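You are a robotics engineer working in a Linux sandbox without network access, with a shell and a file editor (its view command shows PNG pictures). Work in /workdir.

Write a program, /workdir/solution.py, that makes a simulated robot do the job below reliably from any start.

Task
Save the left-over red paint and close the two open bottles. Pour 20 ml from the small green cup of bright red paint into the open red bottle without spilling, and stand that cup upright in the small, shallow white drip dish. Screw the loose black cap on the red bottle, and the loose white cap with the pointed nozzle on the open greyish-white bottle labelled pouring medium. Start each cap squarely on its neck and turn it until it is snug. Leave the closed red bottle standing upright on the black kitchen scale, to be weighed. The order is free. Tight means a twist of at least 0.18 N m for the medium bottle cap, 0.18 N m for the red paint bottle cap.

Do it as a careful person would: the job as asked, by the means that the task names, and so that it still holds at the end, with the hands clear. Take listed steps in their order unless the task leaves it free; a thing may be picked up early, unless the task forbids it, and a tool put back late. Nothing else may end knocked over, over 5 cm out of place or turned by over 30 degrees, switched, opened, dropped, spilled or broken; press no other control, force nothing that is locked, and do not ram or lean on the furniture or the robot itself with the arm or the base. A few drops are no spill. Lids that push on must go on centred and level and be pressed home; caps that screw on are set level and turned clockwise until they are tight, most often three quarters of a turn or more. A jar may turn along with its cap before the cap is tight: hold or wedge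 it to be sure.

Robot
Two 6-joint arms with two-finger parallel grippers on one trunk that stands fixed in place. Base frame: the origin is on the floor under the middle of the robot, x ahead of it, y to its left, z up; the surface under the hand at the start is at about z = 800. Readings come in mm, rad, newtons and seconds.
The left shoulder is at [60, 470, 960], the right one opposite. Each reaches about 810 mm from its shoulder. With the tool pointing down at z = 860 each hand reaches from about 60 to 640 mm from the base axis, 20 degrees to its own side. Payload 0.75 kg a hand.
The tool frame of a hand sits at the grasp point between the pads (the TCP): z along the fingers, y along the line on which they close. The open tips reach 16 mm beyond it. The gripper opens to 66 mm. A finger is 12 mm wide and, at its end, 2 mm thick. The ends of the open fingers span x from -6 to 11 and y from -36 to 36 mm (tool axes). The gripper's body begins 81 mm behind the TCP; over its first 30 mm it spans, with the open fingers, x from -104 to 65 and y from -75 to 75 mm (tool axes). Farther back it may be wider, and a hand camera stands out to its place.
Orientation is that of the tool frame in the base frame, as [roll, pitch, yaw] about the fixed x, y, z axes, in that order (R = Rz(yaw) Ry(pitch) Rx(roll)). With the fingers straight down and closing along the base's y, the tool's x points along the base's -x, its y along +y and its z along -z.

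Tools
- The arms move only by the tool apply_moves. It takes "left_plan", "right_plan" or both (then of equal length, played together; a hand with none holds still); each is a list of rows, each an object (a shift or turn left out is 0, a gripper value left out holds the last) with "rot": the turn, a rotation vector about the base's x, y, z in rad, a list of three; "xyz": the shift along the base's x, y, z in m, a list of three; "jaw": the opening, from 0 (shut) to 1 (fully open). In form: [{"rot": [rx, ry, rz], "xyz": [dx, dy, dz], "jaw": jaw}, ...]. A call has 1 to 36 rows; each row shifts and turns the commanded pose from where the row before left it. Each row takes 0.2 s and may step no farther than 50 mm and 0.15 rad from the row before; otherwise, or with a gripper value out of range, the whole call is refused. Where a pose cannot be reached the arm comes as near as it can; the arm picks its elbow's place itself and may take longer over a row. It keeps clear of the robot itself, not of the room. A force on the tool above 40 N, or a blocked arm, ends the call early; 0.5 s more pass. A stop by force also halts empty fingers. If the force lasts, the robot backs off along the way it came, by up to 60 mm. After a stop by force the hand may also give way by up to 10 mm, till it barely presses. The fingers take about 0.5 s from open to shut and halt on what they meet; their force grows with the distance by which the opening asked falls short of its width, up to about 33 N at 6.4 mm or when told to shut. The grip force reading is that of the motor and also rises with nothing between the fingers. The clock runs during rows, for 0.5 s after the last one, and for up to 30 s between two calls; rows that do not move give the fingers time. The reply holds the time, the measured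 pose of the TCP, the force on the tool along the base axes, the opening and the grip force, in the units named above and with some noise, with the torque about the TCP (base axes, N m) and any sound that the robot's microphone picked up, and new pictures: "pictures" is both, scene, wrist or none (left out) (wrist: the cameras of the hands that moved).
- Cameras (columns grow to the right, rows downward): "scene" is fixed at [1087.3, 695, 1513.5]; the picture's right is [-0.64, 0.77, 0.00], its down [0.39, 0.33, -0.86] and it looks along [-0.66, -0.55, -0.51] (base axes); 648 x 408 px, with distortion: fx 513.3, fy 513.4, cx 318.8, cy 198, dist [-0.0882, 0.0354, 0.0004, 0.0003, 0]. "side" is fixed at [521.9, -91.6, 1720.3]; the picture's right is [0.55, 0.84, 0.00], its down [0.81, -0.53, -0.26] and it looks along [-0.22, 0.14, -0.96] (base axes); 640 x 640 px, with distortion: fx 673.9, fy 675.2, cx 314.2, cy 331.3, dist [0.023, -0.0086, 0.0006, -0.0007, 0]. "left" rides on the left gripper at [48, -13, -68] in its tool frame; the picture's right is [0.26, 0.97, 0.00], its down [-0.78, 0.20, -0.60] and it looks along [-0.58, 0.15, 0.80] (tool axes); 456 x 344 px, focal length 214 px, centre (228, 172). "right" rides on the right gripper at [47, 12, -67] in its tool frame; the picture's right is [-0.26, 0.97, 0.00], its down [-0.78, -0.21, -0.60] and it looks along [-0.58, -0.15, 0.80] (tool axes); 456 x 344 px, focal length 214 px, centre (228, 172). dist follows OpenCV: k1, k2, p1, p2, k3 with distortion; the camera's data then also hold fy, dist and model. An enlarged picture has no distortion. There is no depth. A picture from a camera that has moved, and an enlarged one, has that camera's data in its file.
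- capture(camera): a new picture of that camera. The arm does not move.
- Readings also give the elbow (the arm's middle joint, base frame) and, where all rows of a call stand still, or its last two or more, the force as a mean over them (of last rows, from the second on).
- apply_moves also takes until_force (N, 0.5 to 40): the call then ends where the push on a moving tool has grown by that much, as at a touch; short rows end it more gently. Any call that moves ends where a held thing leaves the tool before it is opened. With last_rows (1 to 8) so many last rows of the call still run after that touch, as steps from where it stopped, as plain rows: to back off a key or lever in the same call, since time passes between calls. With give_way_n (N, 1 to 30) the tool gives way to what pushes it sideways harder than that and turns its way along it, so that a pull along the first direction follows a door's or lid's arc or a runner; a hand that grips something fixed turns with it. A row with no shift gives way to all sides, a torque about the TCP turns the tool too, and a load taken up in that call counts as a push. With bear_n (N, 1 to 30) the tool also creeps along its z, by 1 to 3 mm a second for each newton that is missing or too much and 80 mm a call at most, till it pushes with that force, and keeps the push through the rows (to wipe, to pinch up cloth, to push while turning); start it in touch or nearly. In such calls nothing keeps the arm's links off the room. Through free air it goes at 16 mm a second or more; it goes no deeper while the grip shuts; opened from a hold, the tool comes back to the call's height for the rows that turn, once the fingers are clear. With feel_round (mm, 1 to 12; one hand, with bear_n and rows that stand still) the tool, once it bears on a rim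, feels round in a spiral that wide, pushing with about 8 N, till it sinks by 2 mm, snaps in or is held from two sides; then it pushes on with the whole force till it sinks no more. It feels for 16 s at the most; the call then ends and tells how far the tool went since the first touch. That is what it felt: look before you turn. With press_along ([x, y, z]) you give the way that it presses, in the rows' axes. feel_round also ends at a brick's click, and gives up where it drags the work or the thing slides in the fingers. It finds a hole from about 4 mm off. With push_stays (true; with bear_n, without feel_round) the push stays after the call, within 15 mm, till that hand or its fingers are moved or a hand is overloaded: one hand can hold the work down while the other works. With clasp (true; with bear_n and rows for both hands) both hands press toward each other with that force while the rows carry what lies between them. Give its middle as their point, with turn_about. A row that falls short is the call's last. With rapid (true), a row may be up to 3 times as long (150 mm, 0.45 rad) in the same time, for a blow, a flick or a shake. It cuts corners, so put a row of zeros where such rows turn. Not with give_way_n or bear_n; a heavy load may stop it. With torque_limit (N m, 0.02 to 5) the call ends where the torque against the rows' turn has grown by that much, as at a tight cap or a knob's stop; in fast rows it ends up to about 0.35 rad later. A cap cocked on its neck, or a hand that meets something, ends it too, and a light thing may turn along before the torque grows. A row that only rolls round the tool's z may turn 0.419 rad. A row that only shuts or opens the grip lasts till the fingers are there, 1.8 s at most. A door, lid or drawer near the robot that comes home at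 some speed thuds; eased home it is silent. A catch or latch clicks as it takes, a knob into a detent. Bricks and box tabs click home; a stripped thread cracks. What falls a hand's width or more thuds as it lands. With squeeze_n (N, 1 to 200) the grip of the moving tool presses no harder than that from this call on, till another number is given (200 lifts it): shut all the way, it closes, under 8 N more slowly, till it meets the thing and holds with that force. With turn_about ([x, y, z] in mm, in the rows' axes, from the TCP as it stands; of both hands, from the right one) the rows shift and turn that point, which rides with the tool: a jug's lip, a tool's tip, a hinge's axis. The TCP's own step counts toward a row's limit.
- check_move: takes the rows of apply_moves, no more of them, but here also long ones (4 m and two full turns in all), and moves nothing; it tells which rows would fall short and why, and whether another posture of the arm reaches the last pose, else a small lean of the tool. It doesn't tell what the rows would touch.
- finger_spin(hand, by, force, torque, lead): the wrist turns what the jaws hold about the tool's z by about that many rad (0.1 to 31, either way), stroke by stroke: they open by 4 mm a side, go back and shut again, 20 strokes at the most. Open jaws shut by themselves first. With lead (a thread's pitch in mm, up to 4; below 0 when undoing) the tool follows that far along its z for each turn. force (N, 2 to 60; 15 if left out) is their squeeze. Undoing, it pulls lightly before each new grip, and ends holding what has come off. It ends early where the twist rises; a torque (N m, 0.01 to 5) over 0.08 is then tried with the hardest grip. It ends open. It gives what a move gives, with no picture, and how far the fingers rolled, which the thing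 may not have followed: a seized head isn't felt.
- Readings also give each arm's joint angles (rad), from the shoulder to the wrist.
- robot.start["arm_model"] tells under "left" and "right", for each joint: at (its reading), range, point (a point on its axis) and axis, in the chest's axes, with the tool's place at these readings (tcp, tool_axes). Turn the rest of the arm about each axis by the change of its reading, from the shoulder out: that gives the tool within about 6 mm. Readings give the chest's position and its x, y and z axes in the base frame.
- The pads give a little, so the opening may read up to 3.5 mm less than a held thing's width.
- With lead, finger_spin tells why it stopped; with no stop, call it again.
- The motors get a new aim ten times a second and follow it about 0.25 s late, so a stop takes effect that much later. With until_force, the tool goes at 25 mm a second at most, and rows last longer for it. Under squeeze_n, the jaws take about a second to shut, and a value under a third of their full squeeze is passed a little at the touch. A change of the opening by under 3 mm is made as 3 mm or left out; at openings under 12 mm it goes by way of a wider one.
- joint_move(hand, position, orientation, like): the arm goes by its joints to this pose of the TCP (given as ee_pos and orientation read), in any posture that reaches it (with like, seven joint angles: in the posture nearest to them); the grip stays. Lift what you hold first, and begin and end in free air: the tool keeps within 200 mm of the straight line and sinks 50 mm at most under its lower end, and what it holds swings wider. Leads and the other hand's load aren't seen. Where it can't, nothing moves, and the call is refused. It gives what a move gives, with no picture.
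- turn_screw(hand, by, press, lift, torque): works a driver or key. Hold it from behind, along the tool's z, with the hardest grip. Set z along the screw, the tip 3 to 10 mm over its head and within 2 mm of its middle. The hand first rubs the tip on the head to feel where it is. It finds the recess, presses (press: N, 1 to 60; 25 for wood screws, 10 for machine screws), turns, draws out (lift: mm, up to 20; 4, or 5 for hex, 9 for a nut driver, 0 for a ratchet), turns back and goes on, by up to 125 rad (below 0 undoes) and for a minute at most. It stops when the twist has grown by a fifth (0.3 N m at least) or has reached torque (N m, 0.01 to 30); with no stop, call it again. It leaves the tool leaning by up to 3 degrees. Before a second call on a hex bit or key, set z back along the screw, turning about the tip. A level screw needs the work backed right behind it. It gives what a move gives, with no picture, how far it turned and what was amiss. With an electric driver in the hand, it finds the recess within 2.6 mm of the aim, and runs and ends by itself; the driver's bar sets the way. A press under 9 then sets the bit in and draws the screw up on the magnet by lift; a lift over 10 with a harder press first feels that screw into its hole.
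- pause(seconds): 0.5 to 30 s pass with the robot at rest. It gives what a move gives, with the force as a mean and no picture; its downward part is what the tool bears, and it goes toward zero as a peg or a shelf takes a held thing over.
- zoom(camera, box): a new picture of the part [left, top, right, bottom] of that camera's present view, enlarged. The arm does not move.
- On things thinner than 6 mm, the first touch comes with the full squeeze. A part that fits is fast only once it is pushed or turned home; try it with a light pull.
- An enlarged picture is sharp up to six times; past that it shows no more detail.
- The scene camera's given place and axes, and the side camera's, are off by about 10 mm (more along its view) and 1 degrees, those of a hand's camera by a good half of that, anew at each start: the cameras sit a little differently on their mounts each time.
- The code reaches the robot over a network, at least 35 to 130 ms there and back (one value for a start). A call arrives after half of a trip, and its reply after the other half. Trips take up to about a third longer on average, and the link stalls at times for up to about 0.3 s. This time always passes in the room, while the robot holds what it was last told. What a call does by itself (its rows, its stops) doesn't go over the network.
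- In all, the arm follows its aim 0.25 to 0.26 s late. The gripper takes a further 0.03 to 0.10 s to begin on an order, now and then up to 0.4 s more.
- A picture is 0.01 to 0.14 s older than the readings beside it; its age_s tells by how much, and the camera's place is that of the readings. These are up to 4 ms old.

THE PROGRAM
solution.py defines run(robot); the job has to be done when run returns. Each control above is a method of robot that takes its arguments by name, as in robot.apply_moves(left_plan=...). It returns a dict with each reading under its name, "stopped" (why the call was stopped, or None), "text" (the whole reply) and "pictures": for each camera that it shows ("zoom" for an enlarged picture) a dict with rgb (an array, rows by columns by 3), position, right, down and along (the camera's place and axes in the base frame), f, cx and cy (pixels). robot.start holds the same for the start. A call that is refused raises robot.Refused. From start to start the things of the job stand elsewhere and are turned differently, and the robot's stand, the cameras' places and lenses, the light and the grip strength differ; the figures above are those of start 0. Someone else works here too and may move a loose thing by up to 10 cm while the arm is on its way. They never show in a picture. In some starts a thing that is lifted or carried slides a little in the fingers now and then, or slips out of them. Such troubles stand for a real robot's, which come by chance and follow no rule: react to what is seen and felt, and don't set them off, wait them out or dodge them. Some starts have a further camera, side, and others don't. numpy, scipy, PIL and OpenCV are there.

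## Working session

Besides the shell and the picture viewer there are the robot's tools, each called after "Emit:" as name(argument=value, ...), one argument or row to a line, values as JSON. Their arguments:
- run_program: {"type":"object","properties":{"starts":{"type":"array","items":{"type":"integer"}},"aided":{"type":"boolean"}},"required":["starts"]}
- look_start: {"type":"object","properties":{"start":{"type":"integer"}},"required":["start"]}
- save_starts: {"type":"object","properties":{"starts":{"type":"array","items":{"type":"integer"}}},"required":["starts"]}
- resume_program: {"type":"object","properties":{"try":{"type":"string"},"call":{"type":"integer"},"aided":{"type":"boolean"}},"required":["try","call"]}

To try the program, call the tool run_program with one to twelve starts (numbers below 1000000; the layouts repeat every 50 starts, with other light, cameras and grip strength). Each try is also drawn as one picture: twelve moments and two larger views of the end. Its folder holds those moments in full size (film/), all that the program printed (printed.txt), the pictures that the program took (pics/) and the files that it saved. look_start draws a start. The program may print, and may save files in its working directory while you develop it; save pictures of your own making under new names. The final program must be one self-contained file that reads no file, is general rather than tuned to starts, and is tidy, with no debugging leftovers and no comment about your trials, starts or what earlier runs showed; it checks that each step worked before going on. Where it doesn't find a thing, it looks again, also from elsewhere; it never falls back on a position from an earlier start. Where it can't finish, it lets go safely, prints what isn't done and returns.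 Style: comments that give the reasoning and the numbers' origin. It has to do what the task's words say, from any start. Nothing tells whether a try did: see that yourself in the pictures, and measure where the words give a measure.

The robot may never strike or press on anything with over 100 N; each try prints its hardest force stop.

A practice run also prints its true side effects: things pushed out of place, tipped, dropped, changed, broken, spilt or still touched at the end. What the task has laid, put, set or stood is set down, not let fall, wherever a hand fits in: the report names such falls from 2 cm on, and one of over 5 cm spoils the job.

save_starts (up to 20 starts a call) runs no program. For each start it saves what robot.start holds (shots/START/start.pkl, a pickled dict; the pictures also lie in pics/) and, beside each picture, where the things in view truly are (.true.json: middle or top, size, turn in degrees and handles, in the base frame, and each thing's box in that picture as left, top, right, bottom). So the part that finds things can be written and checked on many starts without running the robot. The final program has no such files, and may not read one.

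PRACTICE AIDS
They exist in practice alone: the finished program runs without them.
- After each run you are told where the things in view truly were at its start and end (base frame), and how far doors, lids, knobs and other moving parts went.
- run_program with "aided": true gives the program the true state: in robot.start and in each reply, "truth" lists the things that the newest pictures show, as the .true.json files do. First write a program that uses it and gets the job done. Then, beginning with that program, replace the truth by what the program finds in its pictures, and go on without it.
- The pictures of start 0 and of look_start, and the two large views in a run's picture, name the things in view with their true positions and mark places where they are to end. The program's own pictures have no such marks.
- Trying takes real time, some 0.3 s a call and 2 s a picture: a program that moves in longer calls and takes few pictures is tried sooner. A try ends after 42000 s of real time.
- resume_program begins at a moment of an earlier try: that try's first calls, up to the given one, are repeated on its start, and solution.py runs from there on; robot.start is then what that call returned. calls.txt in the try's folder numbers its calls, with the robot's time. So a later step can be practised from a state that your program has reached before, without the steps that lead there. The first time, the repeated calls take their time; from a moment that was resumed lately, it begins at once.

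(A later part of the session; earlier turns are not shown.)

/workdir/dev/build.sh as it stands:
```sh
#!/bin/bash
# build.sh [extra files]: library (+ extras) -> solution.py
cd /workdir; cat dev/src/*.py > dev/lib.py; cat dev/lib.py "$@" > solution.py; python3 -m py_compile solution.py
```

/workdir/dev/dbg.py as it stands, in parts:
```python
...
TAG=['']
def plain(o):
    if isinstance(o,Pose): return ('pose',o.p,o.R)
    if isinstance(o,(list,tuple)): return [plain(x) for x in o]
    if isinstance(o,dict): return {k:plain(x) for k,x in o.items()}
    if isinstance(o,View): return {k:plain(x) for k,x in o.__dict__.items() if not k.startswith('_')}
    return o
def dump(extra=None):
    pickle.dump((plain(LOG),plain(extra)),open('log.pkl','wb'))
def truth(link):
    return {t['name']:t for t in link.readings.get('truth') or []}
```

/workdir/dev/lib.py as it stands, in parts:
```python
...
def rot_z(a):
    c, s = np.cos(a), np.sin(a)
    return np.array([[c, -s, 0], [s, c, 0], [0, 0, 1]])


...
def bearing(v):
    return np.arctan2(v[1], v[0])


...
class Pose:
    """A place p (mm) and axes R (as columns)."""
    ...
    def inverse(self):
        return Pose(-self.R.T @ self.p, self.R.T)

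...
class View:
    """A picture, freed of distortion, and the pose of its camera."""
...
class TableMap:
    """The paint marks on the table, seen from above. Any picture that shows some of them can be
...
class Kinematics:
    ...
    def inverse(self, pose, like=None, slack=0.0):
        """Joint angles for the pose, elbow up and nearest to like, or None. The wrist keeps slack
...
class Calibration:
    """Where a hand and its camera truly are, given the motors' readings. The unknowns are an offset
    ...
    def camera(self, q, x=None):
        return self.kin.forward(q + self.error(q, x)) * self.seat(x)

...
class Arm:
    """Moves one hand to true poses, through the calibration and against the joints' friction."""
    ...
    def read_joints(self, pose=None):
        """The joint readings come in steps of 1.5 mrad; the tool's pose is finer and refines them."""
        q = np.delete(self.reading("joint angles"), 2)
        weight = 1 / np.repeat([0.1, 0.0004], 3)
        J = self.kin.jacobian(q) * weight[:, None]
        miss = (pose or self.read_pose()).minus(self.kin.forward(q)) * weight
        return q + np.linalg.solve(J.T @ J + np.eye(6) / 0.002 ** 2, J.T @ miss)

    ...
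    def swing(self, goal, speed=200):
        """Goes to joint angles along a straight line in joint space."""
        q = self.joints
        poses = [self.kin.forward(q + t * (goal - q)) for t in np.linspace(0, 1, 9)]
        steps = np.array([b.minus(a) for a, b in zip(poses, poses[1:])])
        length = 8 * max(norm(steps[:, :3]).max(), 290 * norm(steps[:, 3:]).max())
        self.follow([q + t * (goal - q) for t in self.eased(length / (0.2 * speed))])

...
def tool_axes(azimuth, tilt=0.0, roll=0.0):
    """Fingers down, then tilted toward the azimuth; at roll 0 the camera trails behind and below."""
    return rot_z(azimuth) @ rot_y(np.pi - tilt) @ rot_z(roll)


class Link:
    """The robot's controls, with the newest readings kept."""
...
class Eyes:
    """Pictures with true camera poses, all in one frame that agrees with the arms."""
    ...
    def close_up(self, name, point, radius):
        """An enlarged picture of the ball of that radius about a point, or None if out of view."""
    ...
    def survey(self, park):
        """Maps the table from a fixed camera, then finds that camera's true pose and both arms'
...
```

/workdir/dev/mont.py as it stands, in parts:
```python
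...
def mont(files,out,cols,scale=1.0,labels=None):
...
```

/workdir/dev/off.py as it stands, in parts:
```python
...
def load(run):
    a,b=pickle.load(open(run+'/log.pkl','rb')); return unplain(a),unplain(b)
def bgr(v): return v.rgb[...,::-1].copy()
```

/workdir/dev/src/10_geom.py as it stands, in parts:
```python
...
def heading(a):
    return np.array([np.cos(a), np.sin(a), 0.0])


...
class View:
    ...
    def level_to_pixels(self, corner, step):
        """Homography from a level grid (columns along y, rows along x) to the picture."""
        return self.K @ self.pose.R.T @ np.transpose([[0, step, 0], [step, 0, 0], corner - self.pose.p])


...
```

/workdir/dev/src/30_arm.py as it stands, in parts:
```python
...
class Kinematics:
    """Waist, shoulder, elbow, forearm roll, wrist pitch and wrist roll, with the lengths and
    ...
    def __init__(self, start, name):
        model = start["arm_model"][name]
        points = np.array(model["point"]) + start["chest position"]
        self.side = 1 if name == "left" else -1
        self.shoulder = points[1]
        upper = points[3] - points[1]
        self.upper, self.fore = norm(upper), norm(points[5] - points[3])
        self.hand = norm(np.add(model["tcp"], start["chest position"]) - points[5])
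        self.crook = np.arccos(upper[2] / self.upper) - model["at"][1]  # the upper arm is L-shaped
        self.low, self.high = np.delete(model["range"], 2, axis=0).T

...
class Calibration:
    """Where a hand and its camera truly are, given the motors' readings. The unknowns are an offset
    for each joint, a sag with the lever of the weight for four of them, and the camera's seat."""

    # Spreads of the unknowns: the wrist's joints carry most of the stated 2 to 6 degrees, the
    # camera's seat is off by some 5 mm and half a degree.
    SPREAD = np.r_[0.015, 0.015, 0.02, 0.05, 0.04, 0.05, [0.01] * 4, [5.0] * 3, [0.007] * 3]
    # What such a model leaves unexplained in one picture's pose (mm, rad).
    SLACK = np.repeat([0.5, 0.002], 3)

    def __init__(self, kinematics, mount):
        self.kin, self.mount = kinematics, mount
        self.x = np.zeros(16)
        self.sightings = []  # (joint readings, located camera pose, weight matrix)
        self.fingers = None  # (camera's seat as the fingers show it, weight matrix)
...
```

```bash
cd /workdir; cat dev/src/40_link.py dev/dbg.py dev/off.py dev/e1.py dev/fing.py dev/mont.py
```

```text
# ---------------------------------------------------------------- the robot and its cameras

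def tool_axes(azimuth, tilt=0.0, roll=0.0):
    """Fingers down, then tilted toward the azimuth; at roll 0 the camera trails behind and below."""
    return rot_z(azimuth) @ rot_y(np.pi - tilt) @ rot_z(roll)


class Link:
    """The robot's controls, with the newest readings kept."""

    def __init__(self, robot):
        self.robot, self.readings = robot, dict(robot.start)

    def call(self, control, **arguments):
        reply = getattr(self.robot, control)(**arguments)
        self.readings.update(reply)
        return reply


class Eyes:
    """Pictures with true camera poses, all in one frame that agrees with the arms."""

    def __init__(self, link, arms):
        self.link, self.arms = link, arms
        pictures = link.robot.start["pictures"]
        self.lens = {name: View(picture) for name, picture in pictures.items()}
        self.fixed = {name: self.lens[name].pose for name in ("side", "scene") if name in pictures}
        self.table = None

    def camera_pose(self, name):
        return self.fixed[name] if name in self.fixed else self.arms[name].cal.camera(self.arms[name].read_joints())

    def take(self, name, box=None):
        if box is None:
            view = View(self.link.call("capture", camera=name)["pictures"][name])
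        else:
            view = View(self.link.call("zoom", camera=name, box=[int(round(b)) for b in box])["pictures"]["zoom"])
        view.name = name
        if name in self.fixed:
            view.pose = self.fixed[name]
        else:
            arm = self.arms[name]
            view.joints = arm.read_joints(view.pose * arm.cal.mount.inverse())
            view.pose = arm.cal.camera(view.joints)
        return view

    def close_up(self, name, point, radius):
        """An enlarged picture of the ball of that radius about a point, or None if out of view."""
        lens = self.lens[name]
        lens.pose = self.camera_pose(name)
        depth = (point - lens.pose.p) @ lens.pose.axis
        middle = lens.pixels(point)
        if depth < 20 or not lens.inside(middle):
            return None
        # Past six times an enlargement shows nothing more.
        half = np.clip(lens.f * radius / depth / lens.size.min(), 1 / 12, 0.5) * lens.size
        middle = np.clip(middle, half, lens.size - half)
        return self.take(name, np.r_[middle - half, middle + half])

    def look(self, arm):
        """A hand's picture; where it shows enough of the table, it also improves the calibration."""
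        view = self.take(arm.name)
        fit = self.table.locate(view, (2, 0.01))
        if fit:
            arm.cal.add(view.joints, view.pose, fit[0])
            arm.cal.refit()
        return view

    def survey(self, park):
        """Maps the table from a fixed camera, then finds that camera's true pose and both arms'
        errors together, from hand pictures in different postures."""
        source = next(iter(self.fixed))
        w, h = self.lens[source].size / 2
        tiles = [self.take(source, (x, y, x + w, y + h)) for x in (0, w) for y in (0, h)]
        self.table = TableMap(tiles)
        views, leans = {name: [] for name in self.arms}, {name: [] for name in self.arms}
        for name, arm in self.arms.items():
            for (x, y, z), tilt, roll in SURVEY:
                place = np.array([x, y * arm.kin.side, z])
                axes = tool_axes(bearing(place - arm.kin.shoulder), tilt, roll * arm.kin.side)
                arm.swing(arm.kin.inverse(Pose(place, axes)))
                view = self.take(name)
                fit = self.table.locate(view, (12, 0.05))
                if fit:
                    arm.cal.add(view.joints, view.pose, fit[0])
                    views[name].append(view)
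                    leans[name].append(np.linalg.solve(fit[0] + 1e-6 * np.eye(6), fit[1]))
            park(arm)
            if len(views[name]) < 2:
                raise Trouble(f"the {name} hand's camera doesn't recognise the table")
        left, right = self.arms["left"].cal, self.arms["right"].cal
        spread = np.repeat([12, 0.017], 3)  # as stated for the fixed cameras

        def misfit(x):
            return np.r_[left.misfit(x[:16], np.array(leans["left"]) @ x[32:]),
                         right.misfit(x[16:32], np.array(leans["right"]) @ x[32:]), x[32:] / spread]
        x = least_squares(misfit, np.zeros(38), x_scale=np.r_[left.SPREAD, right.SPREAD, spread], max_nfev=20).x
        left.x, right.x = x[:16], x[16:32]
        self.fixed[source] = self.fixed[source].plus(x[32:])
        for tile in tiles:
            tile.pose = self.fixed[source]
        self.table = TableMap(tiles)
        for name, arm in self.arms.items():
            arm.cal.sightings = []
            for view in views[name]:
                view.pose = arm.cal.camera(view.joints)
                fit = self.table.locate(view, (2, 0.01))
                if fit:
                    arm.cal.add(view.joints, view.pose, fit[0])
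                    self.table.add(view)
            arm.cal.refit()
        for name in list(self.fixed)[1:]:
            view = self.take(name)
            if self.table.locate(view, (12, 0.02)):
                self.fixed[name] = view.pose
            else:
                del self.fixed[name]
        return tiles + views["left"] + views["right"]


# Survey poses of the left hand (place, tilt, roll), mirrored for the right: high above everything,
# looking at the table from different sides so that each joint's offset shows.
SURVEY = [((330, 250, 1070), -0.35, 0.0), ((360, 90, 1070), 0.0, 1.3),
          ((540, 130, 1080), 0.6, -2.5), ((400, 30, 1100), 0.9, -2.7)]


# ---- development helpers
import pickle, time, types
np.set_printoptions(suppress=True,precision=2,linewidth=170)
LOG=[]
_take=Eyes.take
def _logged(self,name,box=None):
    v=_take(self,name,box); v.truth=self.link.readings.get('truth'); v.time=self.link.readings.get('time_s'); v.tag=TAG[0]; v.box=box
    v.hands={n:(a.pose.p,a.pose.R,a.gap) for n,a in self.arms.items()}
    LOG.append(v); return v
Eyes.take=_logged
TAG=['']
def plain(o):
    if isinstance(o,Pose): return ('pose',o.p,o.R)
    if isinstance(o,(list,tuple)): return [plain(x) for x in o]
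    if isinstance(o,dict): return {k:plain(x) for k,x in o.items()}
    if isinstance(o,View): return {k:plain(x) for k,x in o.__dict__.items() if not k.startswith('_')}
    return o
def dump(extra=None):
    pickle.dump((plain(LOG),plain(extra)),open('log.pkl','wb'))
def truth(link):
    return {t['name']:t for t in link.readings.get('truth') or []}
import sys,pickle,glob,json,time; sys.path.insert(0,'/workdir/dev')
from lib import *
from mont import mont
np.set_printoptions(suppress=True,precision=2,linewidth=170)
def unplain(o):
    if isinstance(o,tuple) and o[0]=='pose': return Pose(o[1],o[2])
    if isinstance(o,list): return [unplain(x) for x in o]
    if isinstance(o,dict):
        d={k:unplain(x) for k,x in o.items()}
        if 'rgb' in d and 'K' in d:
            v=View.__new__(View); v.__dict__.update(d); return v
        return d
    return o
def load(run):
    a,b=pickle.load(open(run+'/log.pkl','rb')); return unplain(a),unplain(b)
def bgr(v): return v.rgb[...,::-1].copy()
def run(robot):
    link=Link(robot); arms={n:Arm(link,n) for n in ('left','right')}; eyes=Eyes(link,arms)
    T=truth(link)
    def park(arm): arm.swing(arm.kin.inverse(Pose([300,470*arm.kin.side,1130],tool_axes(0))))
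    for a in arms.values(): park(a)
    t=time.time(); TAG[0]='survey'; views=eyes.survey(park); print('survey',time.time()-t,[getattr(v,'support',0) for v in views])
    for n in eyes.fixed: print(n,eyes.fixed[n].minus(View(robot.start['pictures'][n]).pose)*[1,1,1,57,57,57])
    sc=np.r_[[57.3]*10,1,1,1,57.3,57.3,57.3]
    for a in arms.values(): print(a.cal.x*sc)
    for n in ['red paint cup','red paint bottle','pouring medium bottle','shallow drip dish','red paint bottle cap','medium bottle cap']:
        if n not in T: continue
        TAG[0]=n
        for c in eyes.fixed: eyes.close_up(c,np.array(T[n]['centre']),max(T[n]['size'])*.62)
    for h,a in arms.items():
        s=a.kin.side
        for p,tilt,roll,daz in [((350,100,1030),0,0,0),((350,100,1030),0,-2.6,0),((330,250,1000),-0.5,0,0),((400,200,1060),0.5,2.6,1.2),((400,200,1060),1.1,2.8,1.0),((400,150,1060),0.5,2.6,-1.2),((400,150,1080),1.1,-2.8,-1.0),((450,250,1030),0.3,0,0),((450,200,1080),1.0,1.5,0.5),((400,150,1100),1.57,2.9,0.3),((400,150,1100),1.57,1.57,0.3)]:
            p=np.array(p)*[1,s,1]; g=Pose(p,tool_axes(bearing(p-a.kin.shoulder)+daz*s,tilt,roll*s)); q=a.kin.inverse(g)
            if q is None: print('no ik',p,tilt,roll,daz); continue
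            a.swing(q); e0=g.minus(a.pose); t0=link.readings['time_s']; r=a.settle(g); t1=link.readings['time_s']-t0
            TAG[0]='pose'; pred=a.cal.camera(a.read_joints()); v=eyes.look(a)
            print(h,q,'first',e0[:3],'left %.1f after %.1fs'%(r,t1),np.degrees(norm(g.minus(a.pose)[3:])).round(1),'pred err',v.pose.minus(pred)*[1,1,1,57,57,57],getattr(v,'support',0))
            if tilt>1.5:
                TAG[0]='finger'
                for c in eyes.fixed: eyes.close_up(c,a.pose.at([0,0,-15]),60)
        print(a.cal.x*sc)
        a.swing(a.kin.inverse(Pose([400,100*s,1080],tool_axes(-0.8*s,0.6,2.6*s))))
        TAG[0]='own'
        for gap in (66,50,33,16):
            a.jaws(gap); eyes.take(h)
        a.jaws(66)
        park(a)
    dump({n:dict(x=a.cal.x,mount=a.cal.mount,sight=a.cal.sightings) for n,a in arms.items()}|{'T':T})
from off import *
from scipy.ndimage import map_coordinates
def pts(par,gap,n=14):
    out=[]
    for k,(x0,y0,a,b) in enumerate(par.reshape(2,4)):
        for s in(-1,1):
            t=np.linspace(3,(36,24)[k],n)
            out.append(np.stack([x0+a*t,s*(gap/2+y0+b*t),16-t],-1))
    return np.array(out)
def normals(v,P):
    uv=v.pixels(P); t=unit(uv[:,-1]-uv[:,0]); n=np.stack([-t[:,1],t[:,0]],-1)
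    return uv,n*np.array([-1,1,1,-1])[:,None]
par=np.array([-5.5,0.5,-0.36,0.09,6,2,0.22,0.4])
sets=[]
for run in ('runs/009_start3','runs/009_start9'):
    V,X=load(run)
    for h in ('left','right'):
        vs=[v for v in V if v.tag=='own' and v.name==h][:3]
        for v in vs: v.gap=v.hands[h][2]; v.g=cv2.GaussianBlur(v.rgb.astype(np.float32).mean(2),None,0.7)
        seat=X[h]['mount'].plus(X[h]['x'][10:]); good=not(run.endswith('9') and h=='left')
        sets.append(dict(vs=vs,seat=seat,x=np.zeros(6),sp=np.repeat([0.7 if good else 8,0.006],3)))
        v=vs[0]; v.pose=seat; P=pts(par,66); uv,n=normals(v,P)
        gx,gy=[cv2.Sobel(cv2.GaussianBlur(np.log(v.g+20),None,2),cv2.CV_32F,*k) for k in((1,0),(0,1))]
        S=np.stack(np.meshgrid(*[np.arange(-10,10.1,.5)]*3),-1).reshape(-1,3)
        U=v.pixels(P[None,:,::2]-S[:,None,None]); sc=(np.clip(sample(gx,U)*n[:,None,0]+sample(gy,U)*n[:,None,1],-1,1)).sum((1,2))
        sets[-1]['x'][:3]=S[sc.argmax()]; print(S[sc.argmax()],[v.gap for v in vs])
x=np.r_[par,np.concatenate([s['x'] for s in sets])]
for it in range(5):
    for i,s in enumerate(sets):
        for v in s['vs']:
            v.pose=s['seat'].plus(x[8+6*i:14+6*i]); uv,n=normals(v,pts(x[:8],v.gap)); t=np.arange(-7,7.01,.1); Q=uv[:,:,None]+t[:,None]*n[:,None,None]
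            gr=np.gradient(map_coordinates(v.g,[Q[...,1],Q[...,0]],order=3,mode='nearest'),axis=-1)*10; k=gr.argmax(-1)
            v.obs=uv+t[k][...,None]*n[:,None]; v.w=(gr.max(-1)>8)&v.inside(uv)
    def res(x):
        out=[]
        for i,s in enumerate(sets):
            out.append(x[8+6*i:14+6*i]/s['sp'])
            for v in s['vs']:
                v.pose=s['seat'].plus(x[8+6*i:14+6*i]); uv,n=normals(v,pts(x[:8],v.gap)); e=((uv-v.obs)*n[:,None]).sum(-1)*v.w
                out.append((e/np.sqrt(1+(e/.7)**2)**.5).ravel()/.7)
        return np.concatenate(out)
    r=least_squares(res,x,x_scale='jac'); x=r.x
    print(np.array2string(x[:8],precision=3),np.sqrt(np.mean(r.fun**2)))
print(x[8:].reshape(-1,6)*[1,1,1,57,57,57]); print(np.sqrt(np.diag(np.linalg.inv(r.jac.T@r.jac)))[:8])
import sys, cv2, numpy as np
def mont(files,out,cols,scale=1.0,labels=None):
    ims=[]
    for i,f in enumerate(files):
        im=cv2.imread(f) if isinstance(f,str) else f
        im=cv2.resize(im,None,fx=scale,fy=scale,interpolation=cv2.INTER_AREA if scale<1 else cv2.INTER_CUBIC)
        lab=labels[i] if labels else (f[-28:] if isinstance(f,str) else str(i))
        cv2.putText(im,lab,(4,14),0,0.45,(0,255,255),1)
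        ims.append(im)
    h=max(i.shape[0] for i in ims); w=max(i.shape[1] for i in ims)
    rows=(len(ims)+cols-1)//cols
    M=np.zeros((rows*h,cols*w,3),np.uint8)
    for k,im in enumerate(ims):
        M[(k//cols)*h:(k//cols)*h+im.shape[0],(k%cols)*w:(k%cols)*w+im.shape[1]]=im
    cv2.imwrite(out,M)
if __name__=='__main__':
    mont(sys.argv[4:],sys.argv[1],int(sys.argv[2]),float(sys.argv[3]))
```

View /workdir/start0/pics/000_side.png

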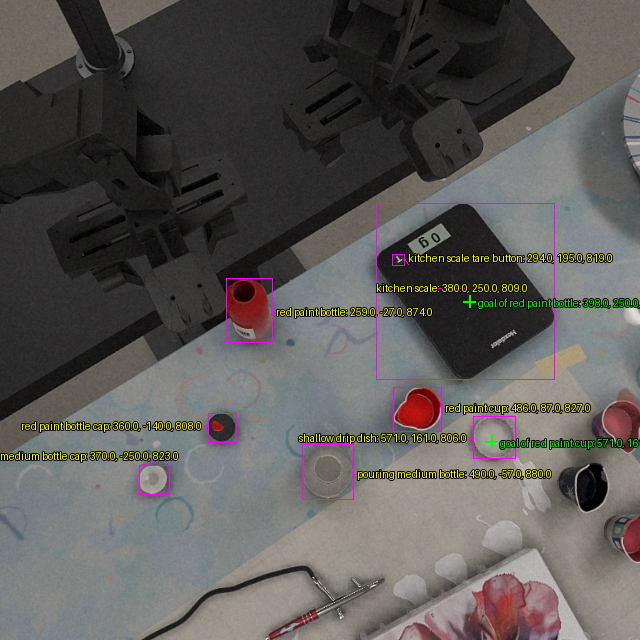

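View /workdir/start0/pics/000_scene.png

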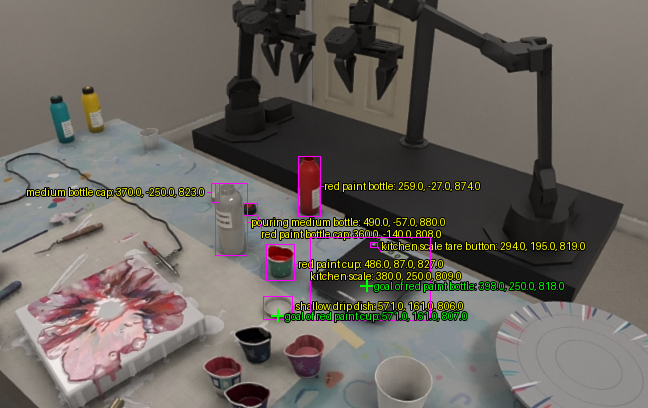

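```bash
cd /workdir; cat > dev/t.py <<'E'
from off import *
V,X=load('runs/009_start3')
names=['red paint cup','red paint bottle','pouring medium bottle','shallow drip dish','red paint bottle cap','medium bottle cap']
ims=[];labs=[]
for n in names:
    for v in V:
        if v.tag==n: ims.append(cv2.resize(bgr(v),None,fx=400/v.rgb.shape[0],fy=400/v.rgb.shape[0],interpolation=cv2.INTER_AREA)[:, :][:, max(0,(int(v.rgb.shape[1]*400/v.rgb.shape[0])-400)//2):][:,:400]); labs.append(n+' '+v.name)
mont(ims,'dev/m1.png',4,1.0,labs)
for n in X['T']: print(X['T'][n])
E
python3 dev/t.py
```

```text
{'name': 'red paint cup', 'centre': [317.0, 128.0, 827.0], 'size': [59.0, 54.0, 54.0], 'yaw': 21.0, 'tilt': 0, 'foot_top_z': [800.0, 854.0]}
{'name': 'red paint bottle', 'centre': [376.0, -22.0, 874.0], 'size': [53.0, 53.0, 149.0], 'yaw': 168.0, 'tilt': 0, 'foot_top_z': [800.0, 949.0]}
{'name': 'shallow drip dish', 'centre': [458.0, 130.0, 806.0], 'size': [56.0, 55.0, 11.0], 'yaw': -11.0, 'tilt': 0, 'foot_top_z': [800.0, 811.0]}
{'name': 'pouring medium bottle', 'centre': [497.0, -123.0, 880.0], 'size': [60.0, 60.0, 160.0], 'yaw': 178.0, 'tilt': 0, 'foot_top_z': [800.0, 960.0]}
{'name': 'kitchen scale pan', 'top': [398.0, 300.0, 818.0], 'size': [146.0, 140.0], 'yaw': -90.0}
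{'name': 'red paint bottle cap', 'centre': [360.0, -90.0, 808.0], 'size': [36.0, 36.0, 16.0], 'yaw': -90.0, 'tilt': 0, 'foot_top_z': [800.0, 816.0]}
{'name': 'medium bottle cap', 'centre': [370.0, -200.0, 823.0], 'size': [37.0, 37.0, 47.0], 'yaw': -90.0, 'tilt': 0, 'foot_top_z': [800.0, 847.0]}
{'name': 'kitchen scale tare button', 'centre': [294.0, 245.0, 819.0], 'handles': [[294.0, 245.0, 821.0]], 'moves': 'slides', 'axis': [0.0, 0.0, -1.0], 'now': -0.0, 'shut_open': [0.0, 2.0]}
{'name': 'kitchen scale', 'centre': [380.0, 300.0, 809.0], 'size': [170.0, 220.0, 18.0], 'yaw': -90.0, 'tilt': 0, 'foot_top_z': [800.0, 818.0]}
```

View /workdir/dev/m1.png

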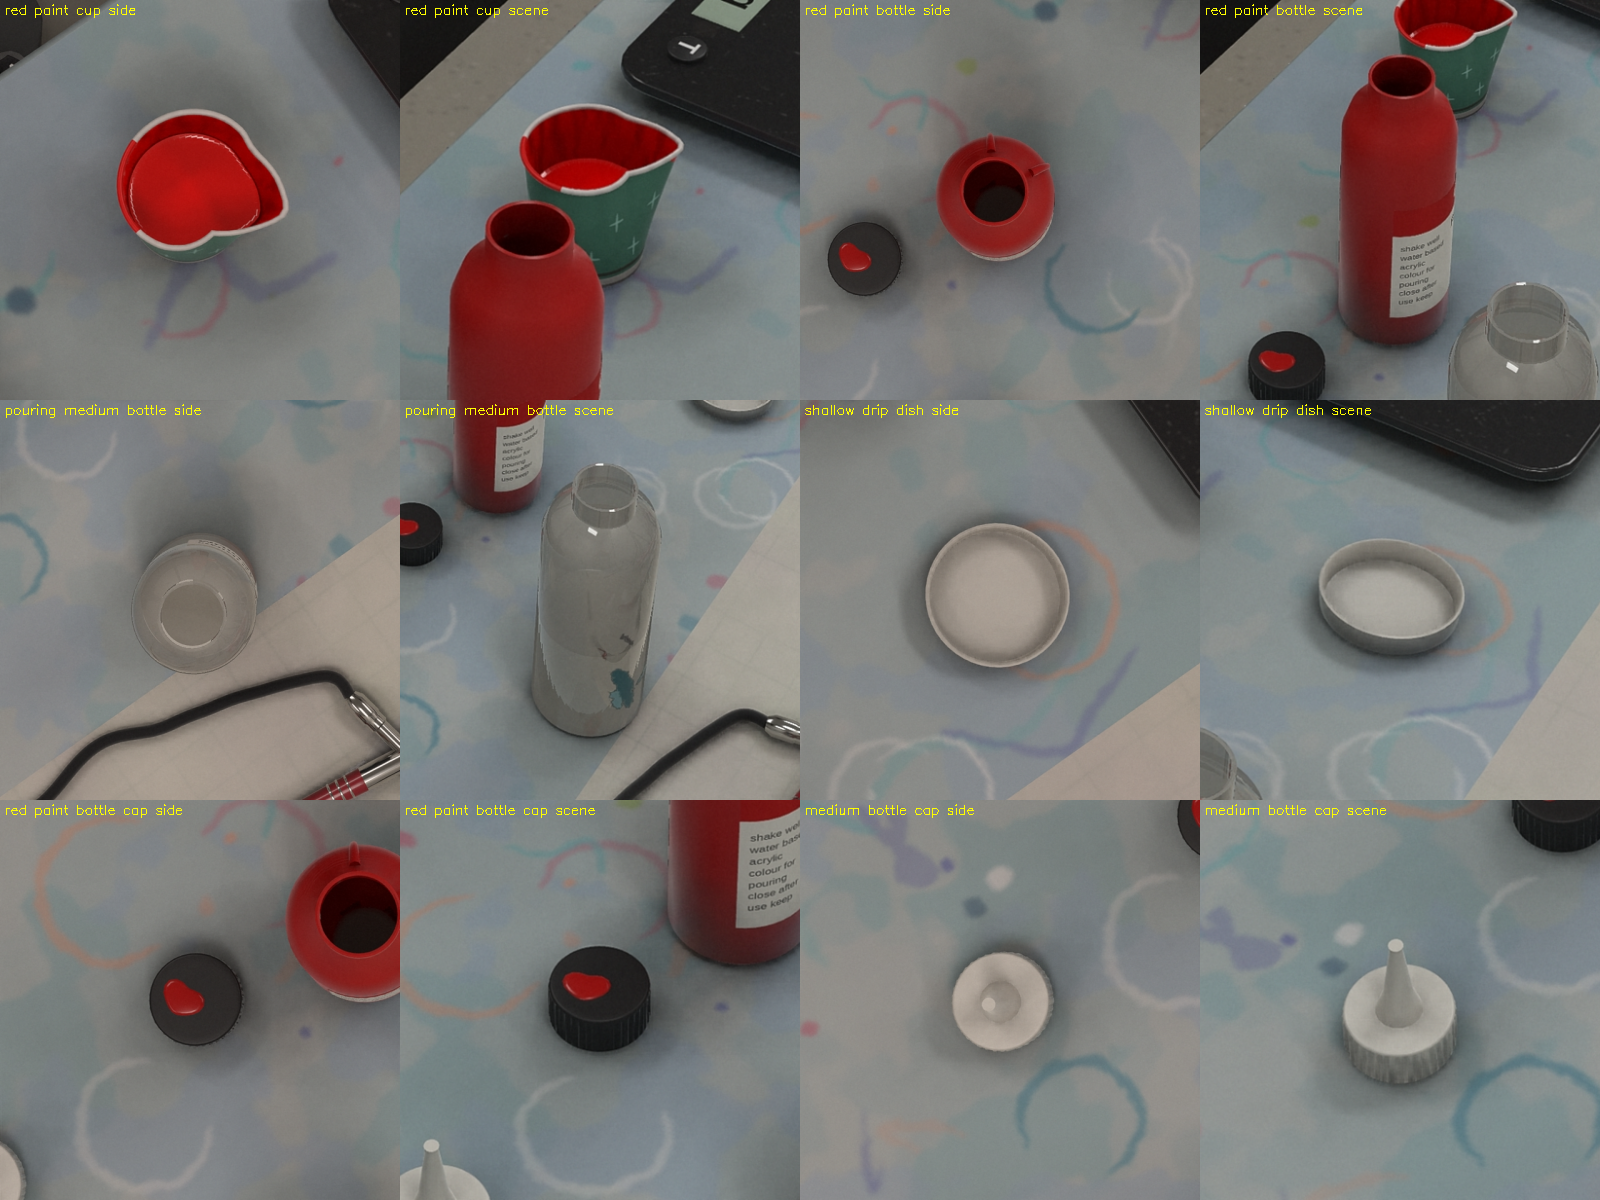

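```bash
cd /workdir; python3 - <<'E'
import re
p='dev/src/30_arm.py'; s=open(p).read()
s=s.replace("""        self.crook = np.arccos(upper[2] / self.upper) - model["at"][1]  # the upper arm is L-shaped
""","""        outward = heading(-self.side * model["at"][0])
        self.crook = np.arctan2(upper @ outward, upper[2]) - model["at"][1]  # the upper arm is L-shaped
""")
s=s.replace("[5.0] * 3, [0.007] * 3]","[7.0] * 3, [0.007] * 3]").replace("off by some 5 mm and half","off by some 7 mm and half")
open(p,'w').write(s)
E
dev/build.sh; cat > dev/t.py <<'E'
from off import *
for s in (0,9,21,3):
    st=pickle.load(open(f'shots/{s}/start.pkl','rb')); print([Kinematics(st,n).crook for n in ('left','right')])
V,X=load('runs/009_start3')
T=X['T']
def flat(v,c,z,half,step=0.1):
    n=int(2*half/step)
    return cv2.warpPerspective(bgr(v),v.level_to_pixels(np.array([c[0]-half,c[1]-half,z]),step),(n,n),flags=cv2.INTER_CUBIC|cv2.WARP_INVERSE_MAP)
def grid(im,half,step=0.1):
    im=np.clip(im*1.5,0,255).astype(np.uint8)
    n=im.shape[0]
    for k in range(-int(half//10)*10,int(half)+1,10):
        a=int((k+half)/step)
        for b in range(0,n,10):
            im[a:a+1,b:b+3]=(255,255,0) if k else (0,255,255); im[b:b+3,a:a+1]=(255,255,0) if k else (0,255,255)
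    return im
ims=[];labs=[]
for n,z,half in [('red paint cup',854,40),('red paint bottle',949,20),('pouring medium bottle',960,20)]:
    for v in V:
        if v.tag==n: ims.append(grid(flat(v,T[n]['centre'],z,half,half/250),half,half/250)); labs.append(n+v.name)
mont([ims[i] for i in (0,2,4,1,3,5)],'dev/m1.png',3,1,[labs[i] for i in (0,2,4,1,3,5)])
E
python3 dev/t.py
```

```text
[np.float64(0.19589976295420436), np.float64(0.19583249151835092)]
[np.float64(0.19593226055524599), np.float64(0.19567731204747538)]
[np.float64(0.19604058759872572), np.float64(0.1960549640016208)]
[np.float64(0.19604722386548057), np.float64(0.19577553264454306)]
```

View /workdir/dev/m1.png

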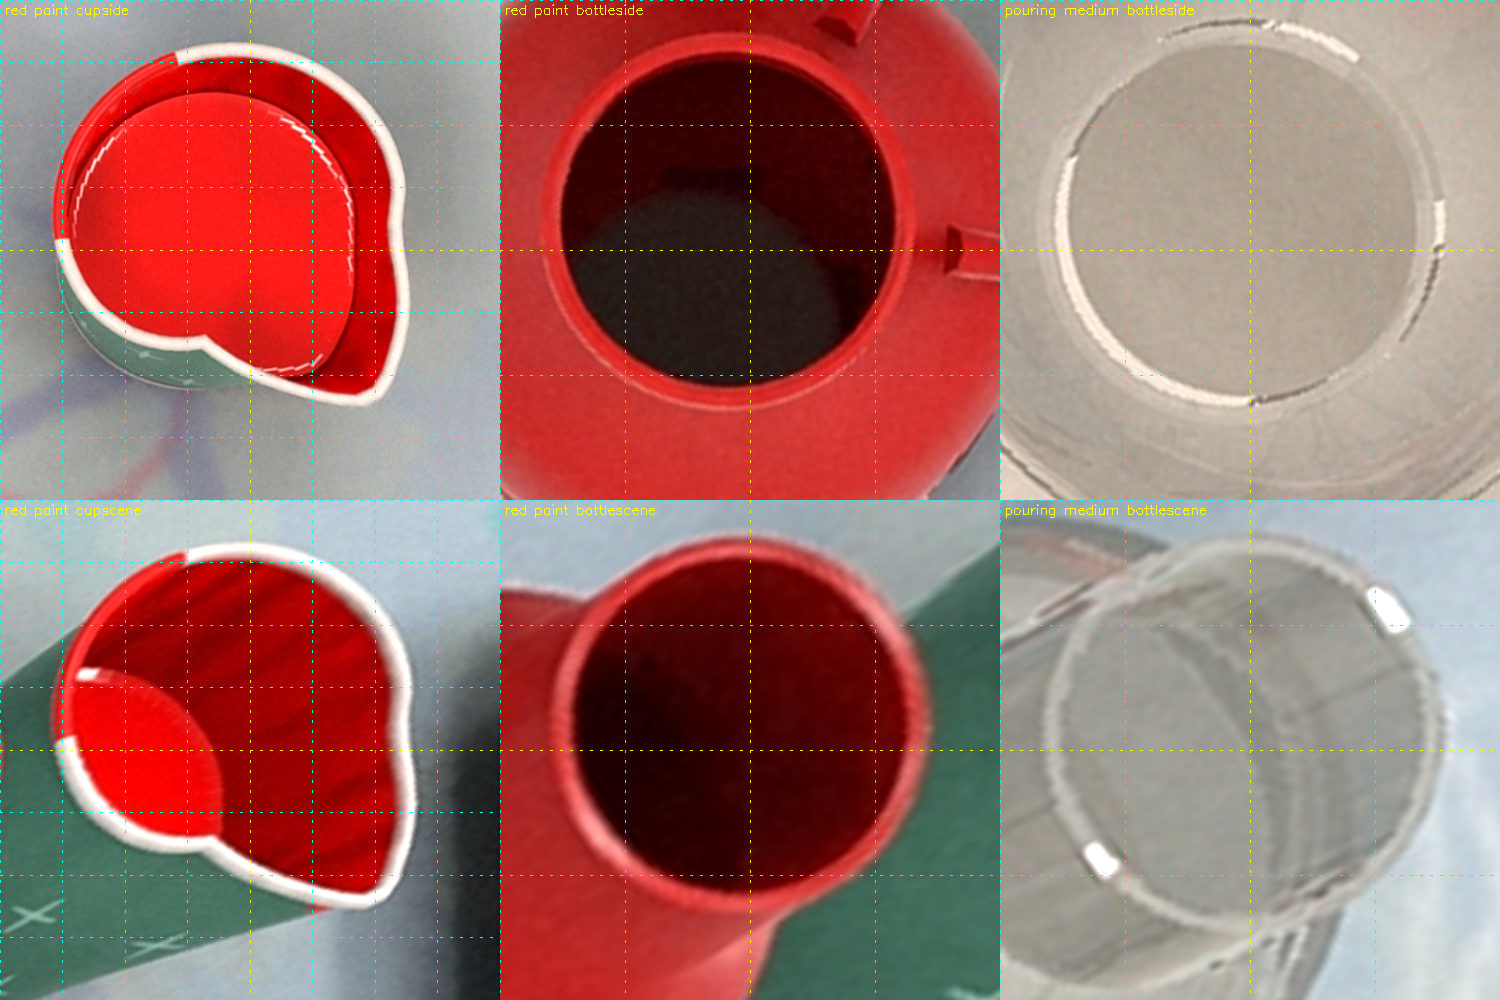

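```bash
cd /workdir; cat >> dev/dbg.py <<'E'
def save_state(name,link,arms,eyes,extra=None):
    """for resume_program"""
    st=dict(arms={n:dict(kin=a.kin.__dict__,x=a.cal.x,mount=a.cal.mount,sight=a.cal.sightings,fingers=a.cal.fingers,lead=a.lead) for n,a in arms.items()},
            lens=eyes.lens,fixed=eyes.fixed,table=eyes.table.__dict__,extra=extra,calls=CALLS[0],readings={k:v for k,v in link.readings.items() if k!='pictures'})
    pickle.dump(plain(st),open(f'state_{name}.pkl','wb')); print('state',name,'at call',CALLS[0])
CALLS=[0]
_call=Link.call
def _counted(self,control,**a):
    CALLS[0]+=1
    return _call(self,control,**a)
Link.call=_counted
def unplain(o):
    if isinstance(o,tuple) and o and isinstance(o[0],str) and o[0]=='pose': return Pose(o[1],o[2])
    if isinstance(o,list): return [unplain(x) for x in o]
    if isinstance(o,dict):
        d={k:unplain(x) for k,x in o.items()}
        if 'rgb' in d and 'K' in d:
            v=View.__new__(View); v.__dict__.update(d); return v
        return d
    return o
def load_state(robot,path):
    st=unplain(pickle.load(open(path,'rb')))
    link=Link(robot); link.readings=dict(st['readings']); link.readings.update(robot.start); CALLS[0]=st['calls']
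    arms={}
    for n,d in st['arms'].items():
        a=Arm.__new__(Arm); a.link,a.name=link,n; a.kin=Kinematics.__new__(Kinematics); a.kin.__dict__.update(d['kin'])
        a.cal=Calibration(a.kin,d['mount']); a.cal.x=d['x']; a.cal.sightings=[tuple(s) for s in d['sight']]; a.cal.fingers=d['fingers']; a.lead=d['lead']; arms[n]=a
    eyes=Eyes.__new__(Eyes); eyes.link,eyes.arms,eyes.lens,eyes.fixed=link,arms,st['lens'],st['fixed']
    eyes.table=TableMap.__new__(TableMap); eyes.table.__dict__.update(st['table'])
    return link,arms,eyes,st['extra']
NAMES=['red paint cup','red paint bottle','pouring medium bottle','shallow drip dish','red paint bottle cap','medium bottle cap']
E
python3 - <<'E'
p='/workdir/dev/dbg.py'; s=open(p).read()
s=s.replace("""    if isinstance(o,dict): return {k:plain(x) for k,x in o.items()}
    if isinstance(o,View)""","""    if isinstance(o,dict): return {k:plain(x) for k,x in o.items()}
    if isinstance(o,View)""")
open(p,'w').write(s)
E
cat > dev/e2.py <<'E'
def aimed(arm,target,dist,azimuth,elev,roll):
    """hand pose whose camera looks at target from dist, along azimuth, elev below level"""
    seat=arm.cal.seat()
    look=rot_z(azimuth)@np.array([np.cos(elev),0,-np.sin(elev)])
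    best=None
    for tilt in np.arange(-1,2.4,.05):
        for da in np.arange(-.5,.5,.05):
            R=tool_axes(azimuth+da,tilt,roll); c=(R@seat.axis)@look
            if best is None or c>best[0]: best=c,R
    R=best[1]
    return Pose(target-look*dist-R@seat.p,R)
def run(robot):
    import os
    print(os.getcwd(),os.path.exists('/workdir/dev/lib.py'))
    link=Link(robot); arms={n:Arm(link,n) for n in ('left','right')}; eyes=Eyes(link,arms)
    T=truth(link)
    def park(arm): arm.swing(arm.kin.inverse(Pose([300,470*arm.kin.side,1130],tool_axes(0))))
    for a in arms.values(): park(a)
    TAG[0]='survey'; views=eyes.survey(park)
    save_state('survey',link,arms,eyes,T)
    for n in NAMES:
        TAG[0]=n
        for c in eyes.fixed: eyes.close_up(c,np.array(T[n]['centre']),max(T[n]['size'])*.62)
    for h,names in (('left',['red paint cup','red paint bottle','shallow drip dish']),('right',['medium bottle cap','red paint bottle cap','pouring medium bottle','red paint bottle','red paint cup'])):
        a=arms[h]
        for n in names:
            c=np.array(T[n]['centre']); az=bearing(c-a.kin.shoulder)
            for back,z,tilt,roll in ((130,1010,0.0,0),(-20,1010,0.0,0)):
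                g=Pose(np.r_[(c-heading(az)*back)[:2],z],tool_axes(az,tilt,roll)); q=a.kin.inverse(g)
                if q is None: print('no ik',h,n,back); continue
                a.swing(q); TAG[0]='pose'; pred=a.cal.camera(a.read_joints()); v=eyes.look(a)
                TAG[0]=n; z=eyes.close_up(h,c,max(T[n]['size'])*.65)
                if z is not None: z.pose=v.pose
        park(a)
    dump({'T':T})
E
dev/build.sh dev/dbg.py dev/e2.py
```

```text
(no output)
```

Emit:
run_program(
  starts=[3],
  aided=true,
)

```text
start 3: the program ran to its end; ended at 115 s after 75 calls; force stops 0; side effects: none; picture: runs/010_start3/film.png
truly, at the start (base frame, mm): red paint cup middle [317.0, 128.0, 827.0], turned 21.0 degrees; red paint bottle middle [376.0, -22.0, 874.0], turned 168.0 degrees; shallow drip dish middle [458.0, 130.0, 806.0], turned -11.0 degrees; pouring medium bottle middle [497.0, -123.0, 880.0], turned 178.0 degrees; kitchen scale pan top [398.0, 300.0, 818.0], turned -90.0 degrees; red paint bottle cap middle [360.0, -90.0, 808.0], turned -90.0 degrees; medium bottle cap middle [370.0, -200.0, 823.0], turned -90.0 degrees; kitchen scale tare button middle [294.0, 245.0, 819.0], slid to -0.0 (shut 0.0, open 2.0); kitchen scale middle [380.0, 300.0, 809.0], turned -90.0 degrees
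truly, at the end (base frame, mm): red paint cup middle [317.0, 128.0, 827.0], turned 21.0 degrees; red paint bottle middle [376.0, -22.0, 874.0], turned 168.0 degrees; shallow drip dish middle [458.0, 130.0, 806.0], turned -11.0 degrees; pouring medium bottle middle [497.0, -123.0, 880.0], turned 178.0 degrees; kitchen scale pan top [398.0, 300.0, 818.0], turned -90.0 degrees; small empty cup middle [300.0, -610.0, 827.0], turned -90.0 degrees; kitchen scale middle [380.0, 300.0, 809.0], turned -90.0 degrees; turntable middle [400.0, 730.0, 866.0], turned to -0.0 degrees (shut 0.0, open 360.0); kitchen scale tare button middle [294.0, 245.0, 819.0], slid to -0.0 (shut 0.0, open 2.0); turntable base middle [400.0, 730.0, 826.0], turned -90.0 degrees; medium bottle cap middle [370.0, -200.0, 823.0], turned -90.0 degrees; empty pouring cup middle [620.0, 520.0, 842.0], turned -90.0 degrees
truly, parts that move: kitchen scale tare button slides from 0 (shut) to 2 (open) mm: -0 at the start, -0 to -0 on the way, -0 at the end; turntable turns from 0 (shut) to 360 (open) degrees: -0 at the start, -0 to -0 on the way, -0 at the end; airbrush trigger slides from 0 (shut) to 4 (open) mm: -0 at the start, -0 to -0 on the way, -0 at the end
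/workdir/runs/010_start3 True
state survey at call 25
no ik left red paint bottle -20
no ik right pouring medium bottle -20
no ik right red paint bottle -20
no ik right red paint cup -20
```

```bash
cd /workdir; cat > dev/t.py <<'E'
from off import *
V,X=load('runs/010_start3')
vs=[v for v in V if v.name in('left','right') and v.tag not in('survey','pose')]
mont([bgr(v) for v in vs],'dev/m1.png',4,400/vs[0].rgb.shape[1],[v.tag+' '+v.name for v in vs]); print(vs[0].rgb.shape,[getattr(v,'support',0) for v in V if v.tag=='pose'])
E
python3 dev/t.py
```

```text
(344, 456, 3) [np.int64(135), np.int64(195), np.int64(192), np.int64(223), np.int64(212), np.int64(275), np.int64(260), np.int64(257), np.int64(252), np.int64(244), np.int64(249), np.int64(170)]
```

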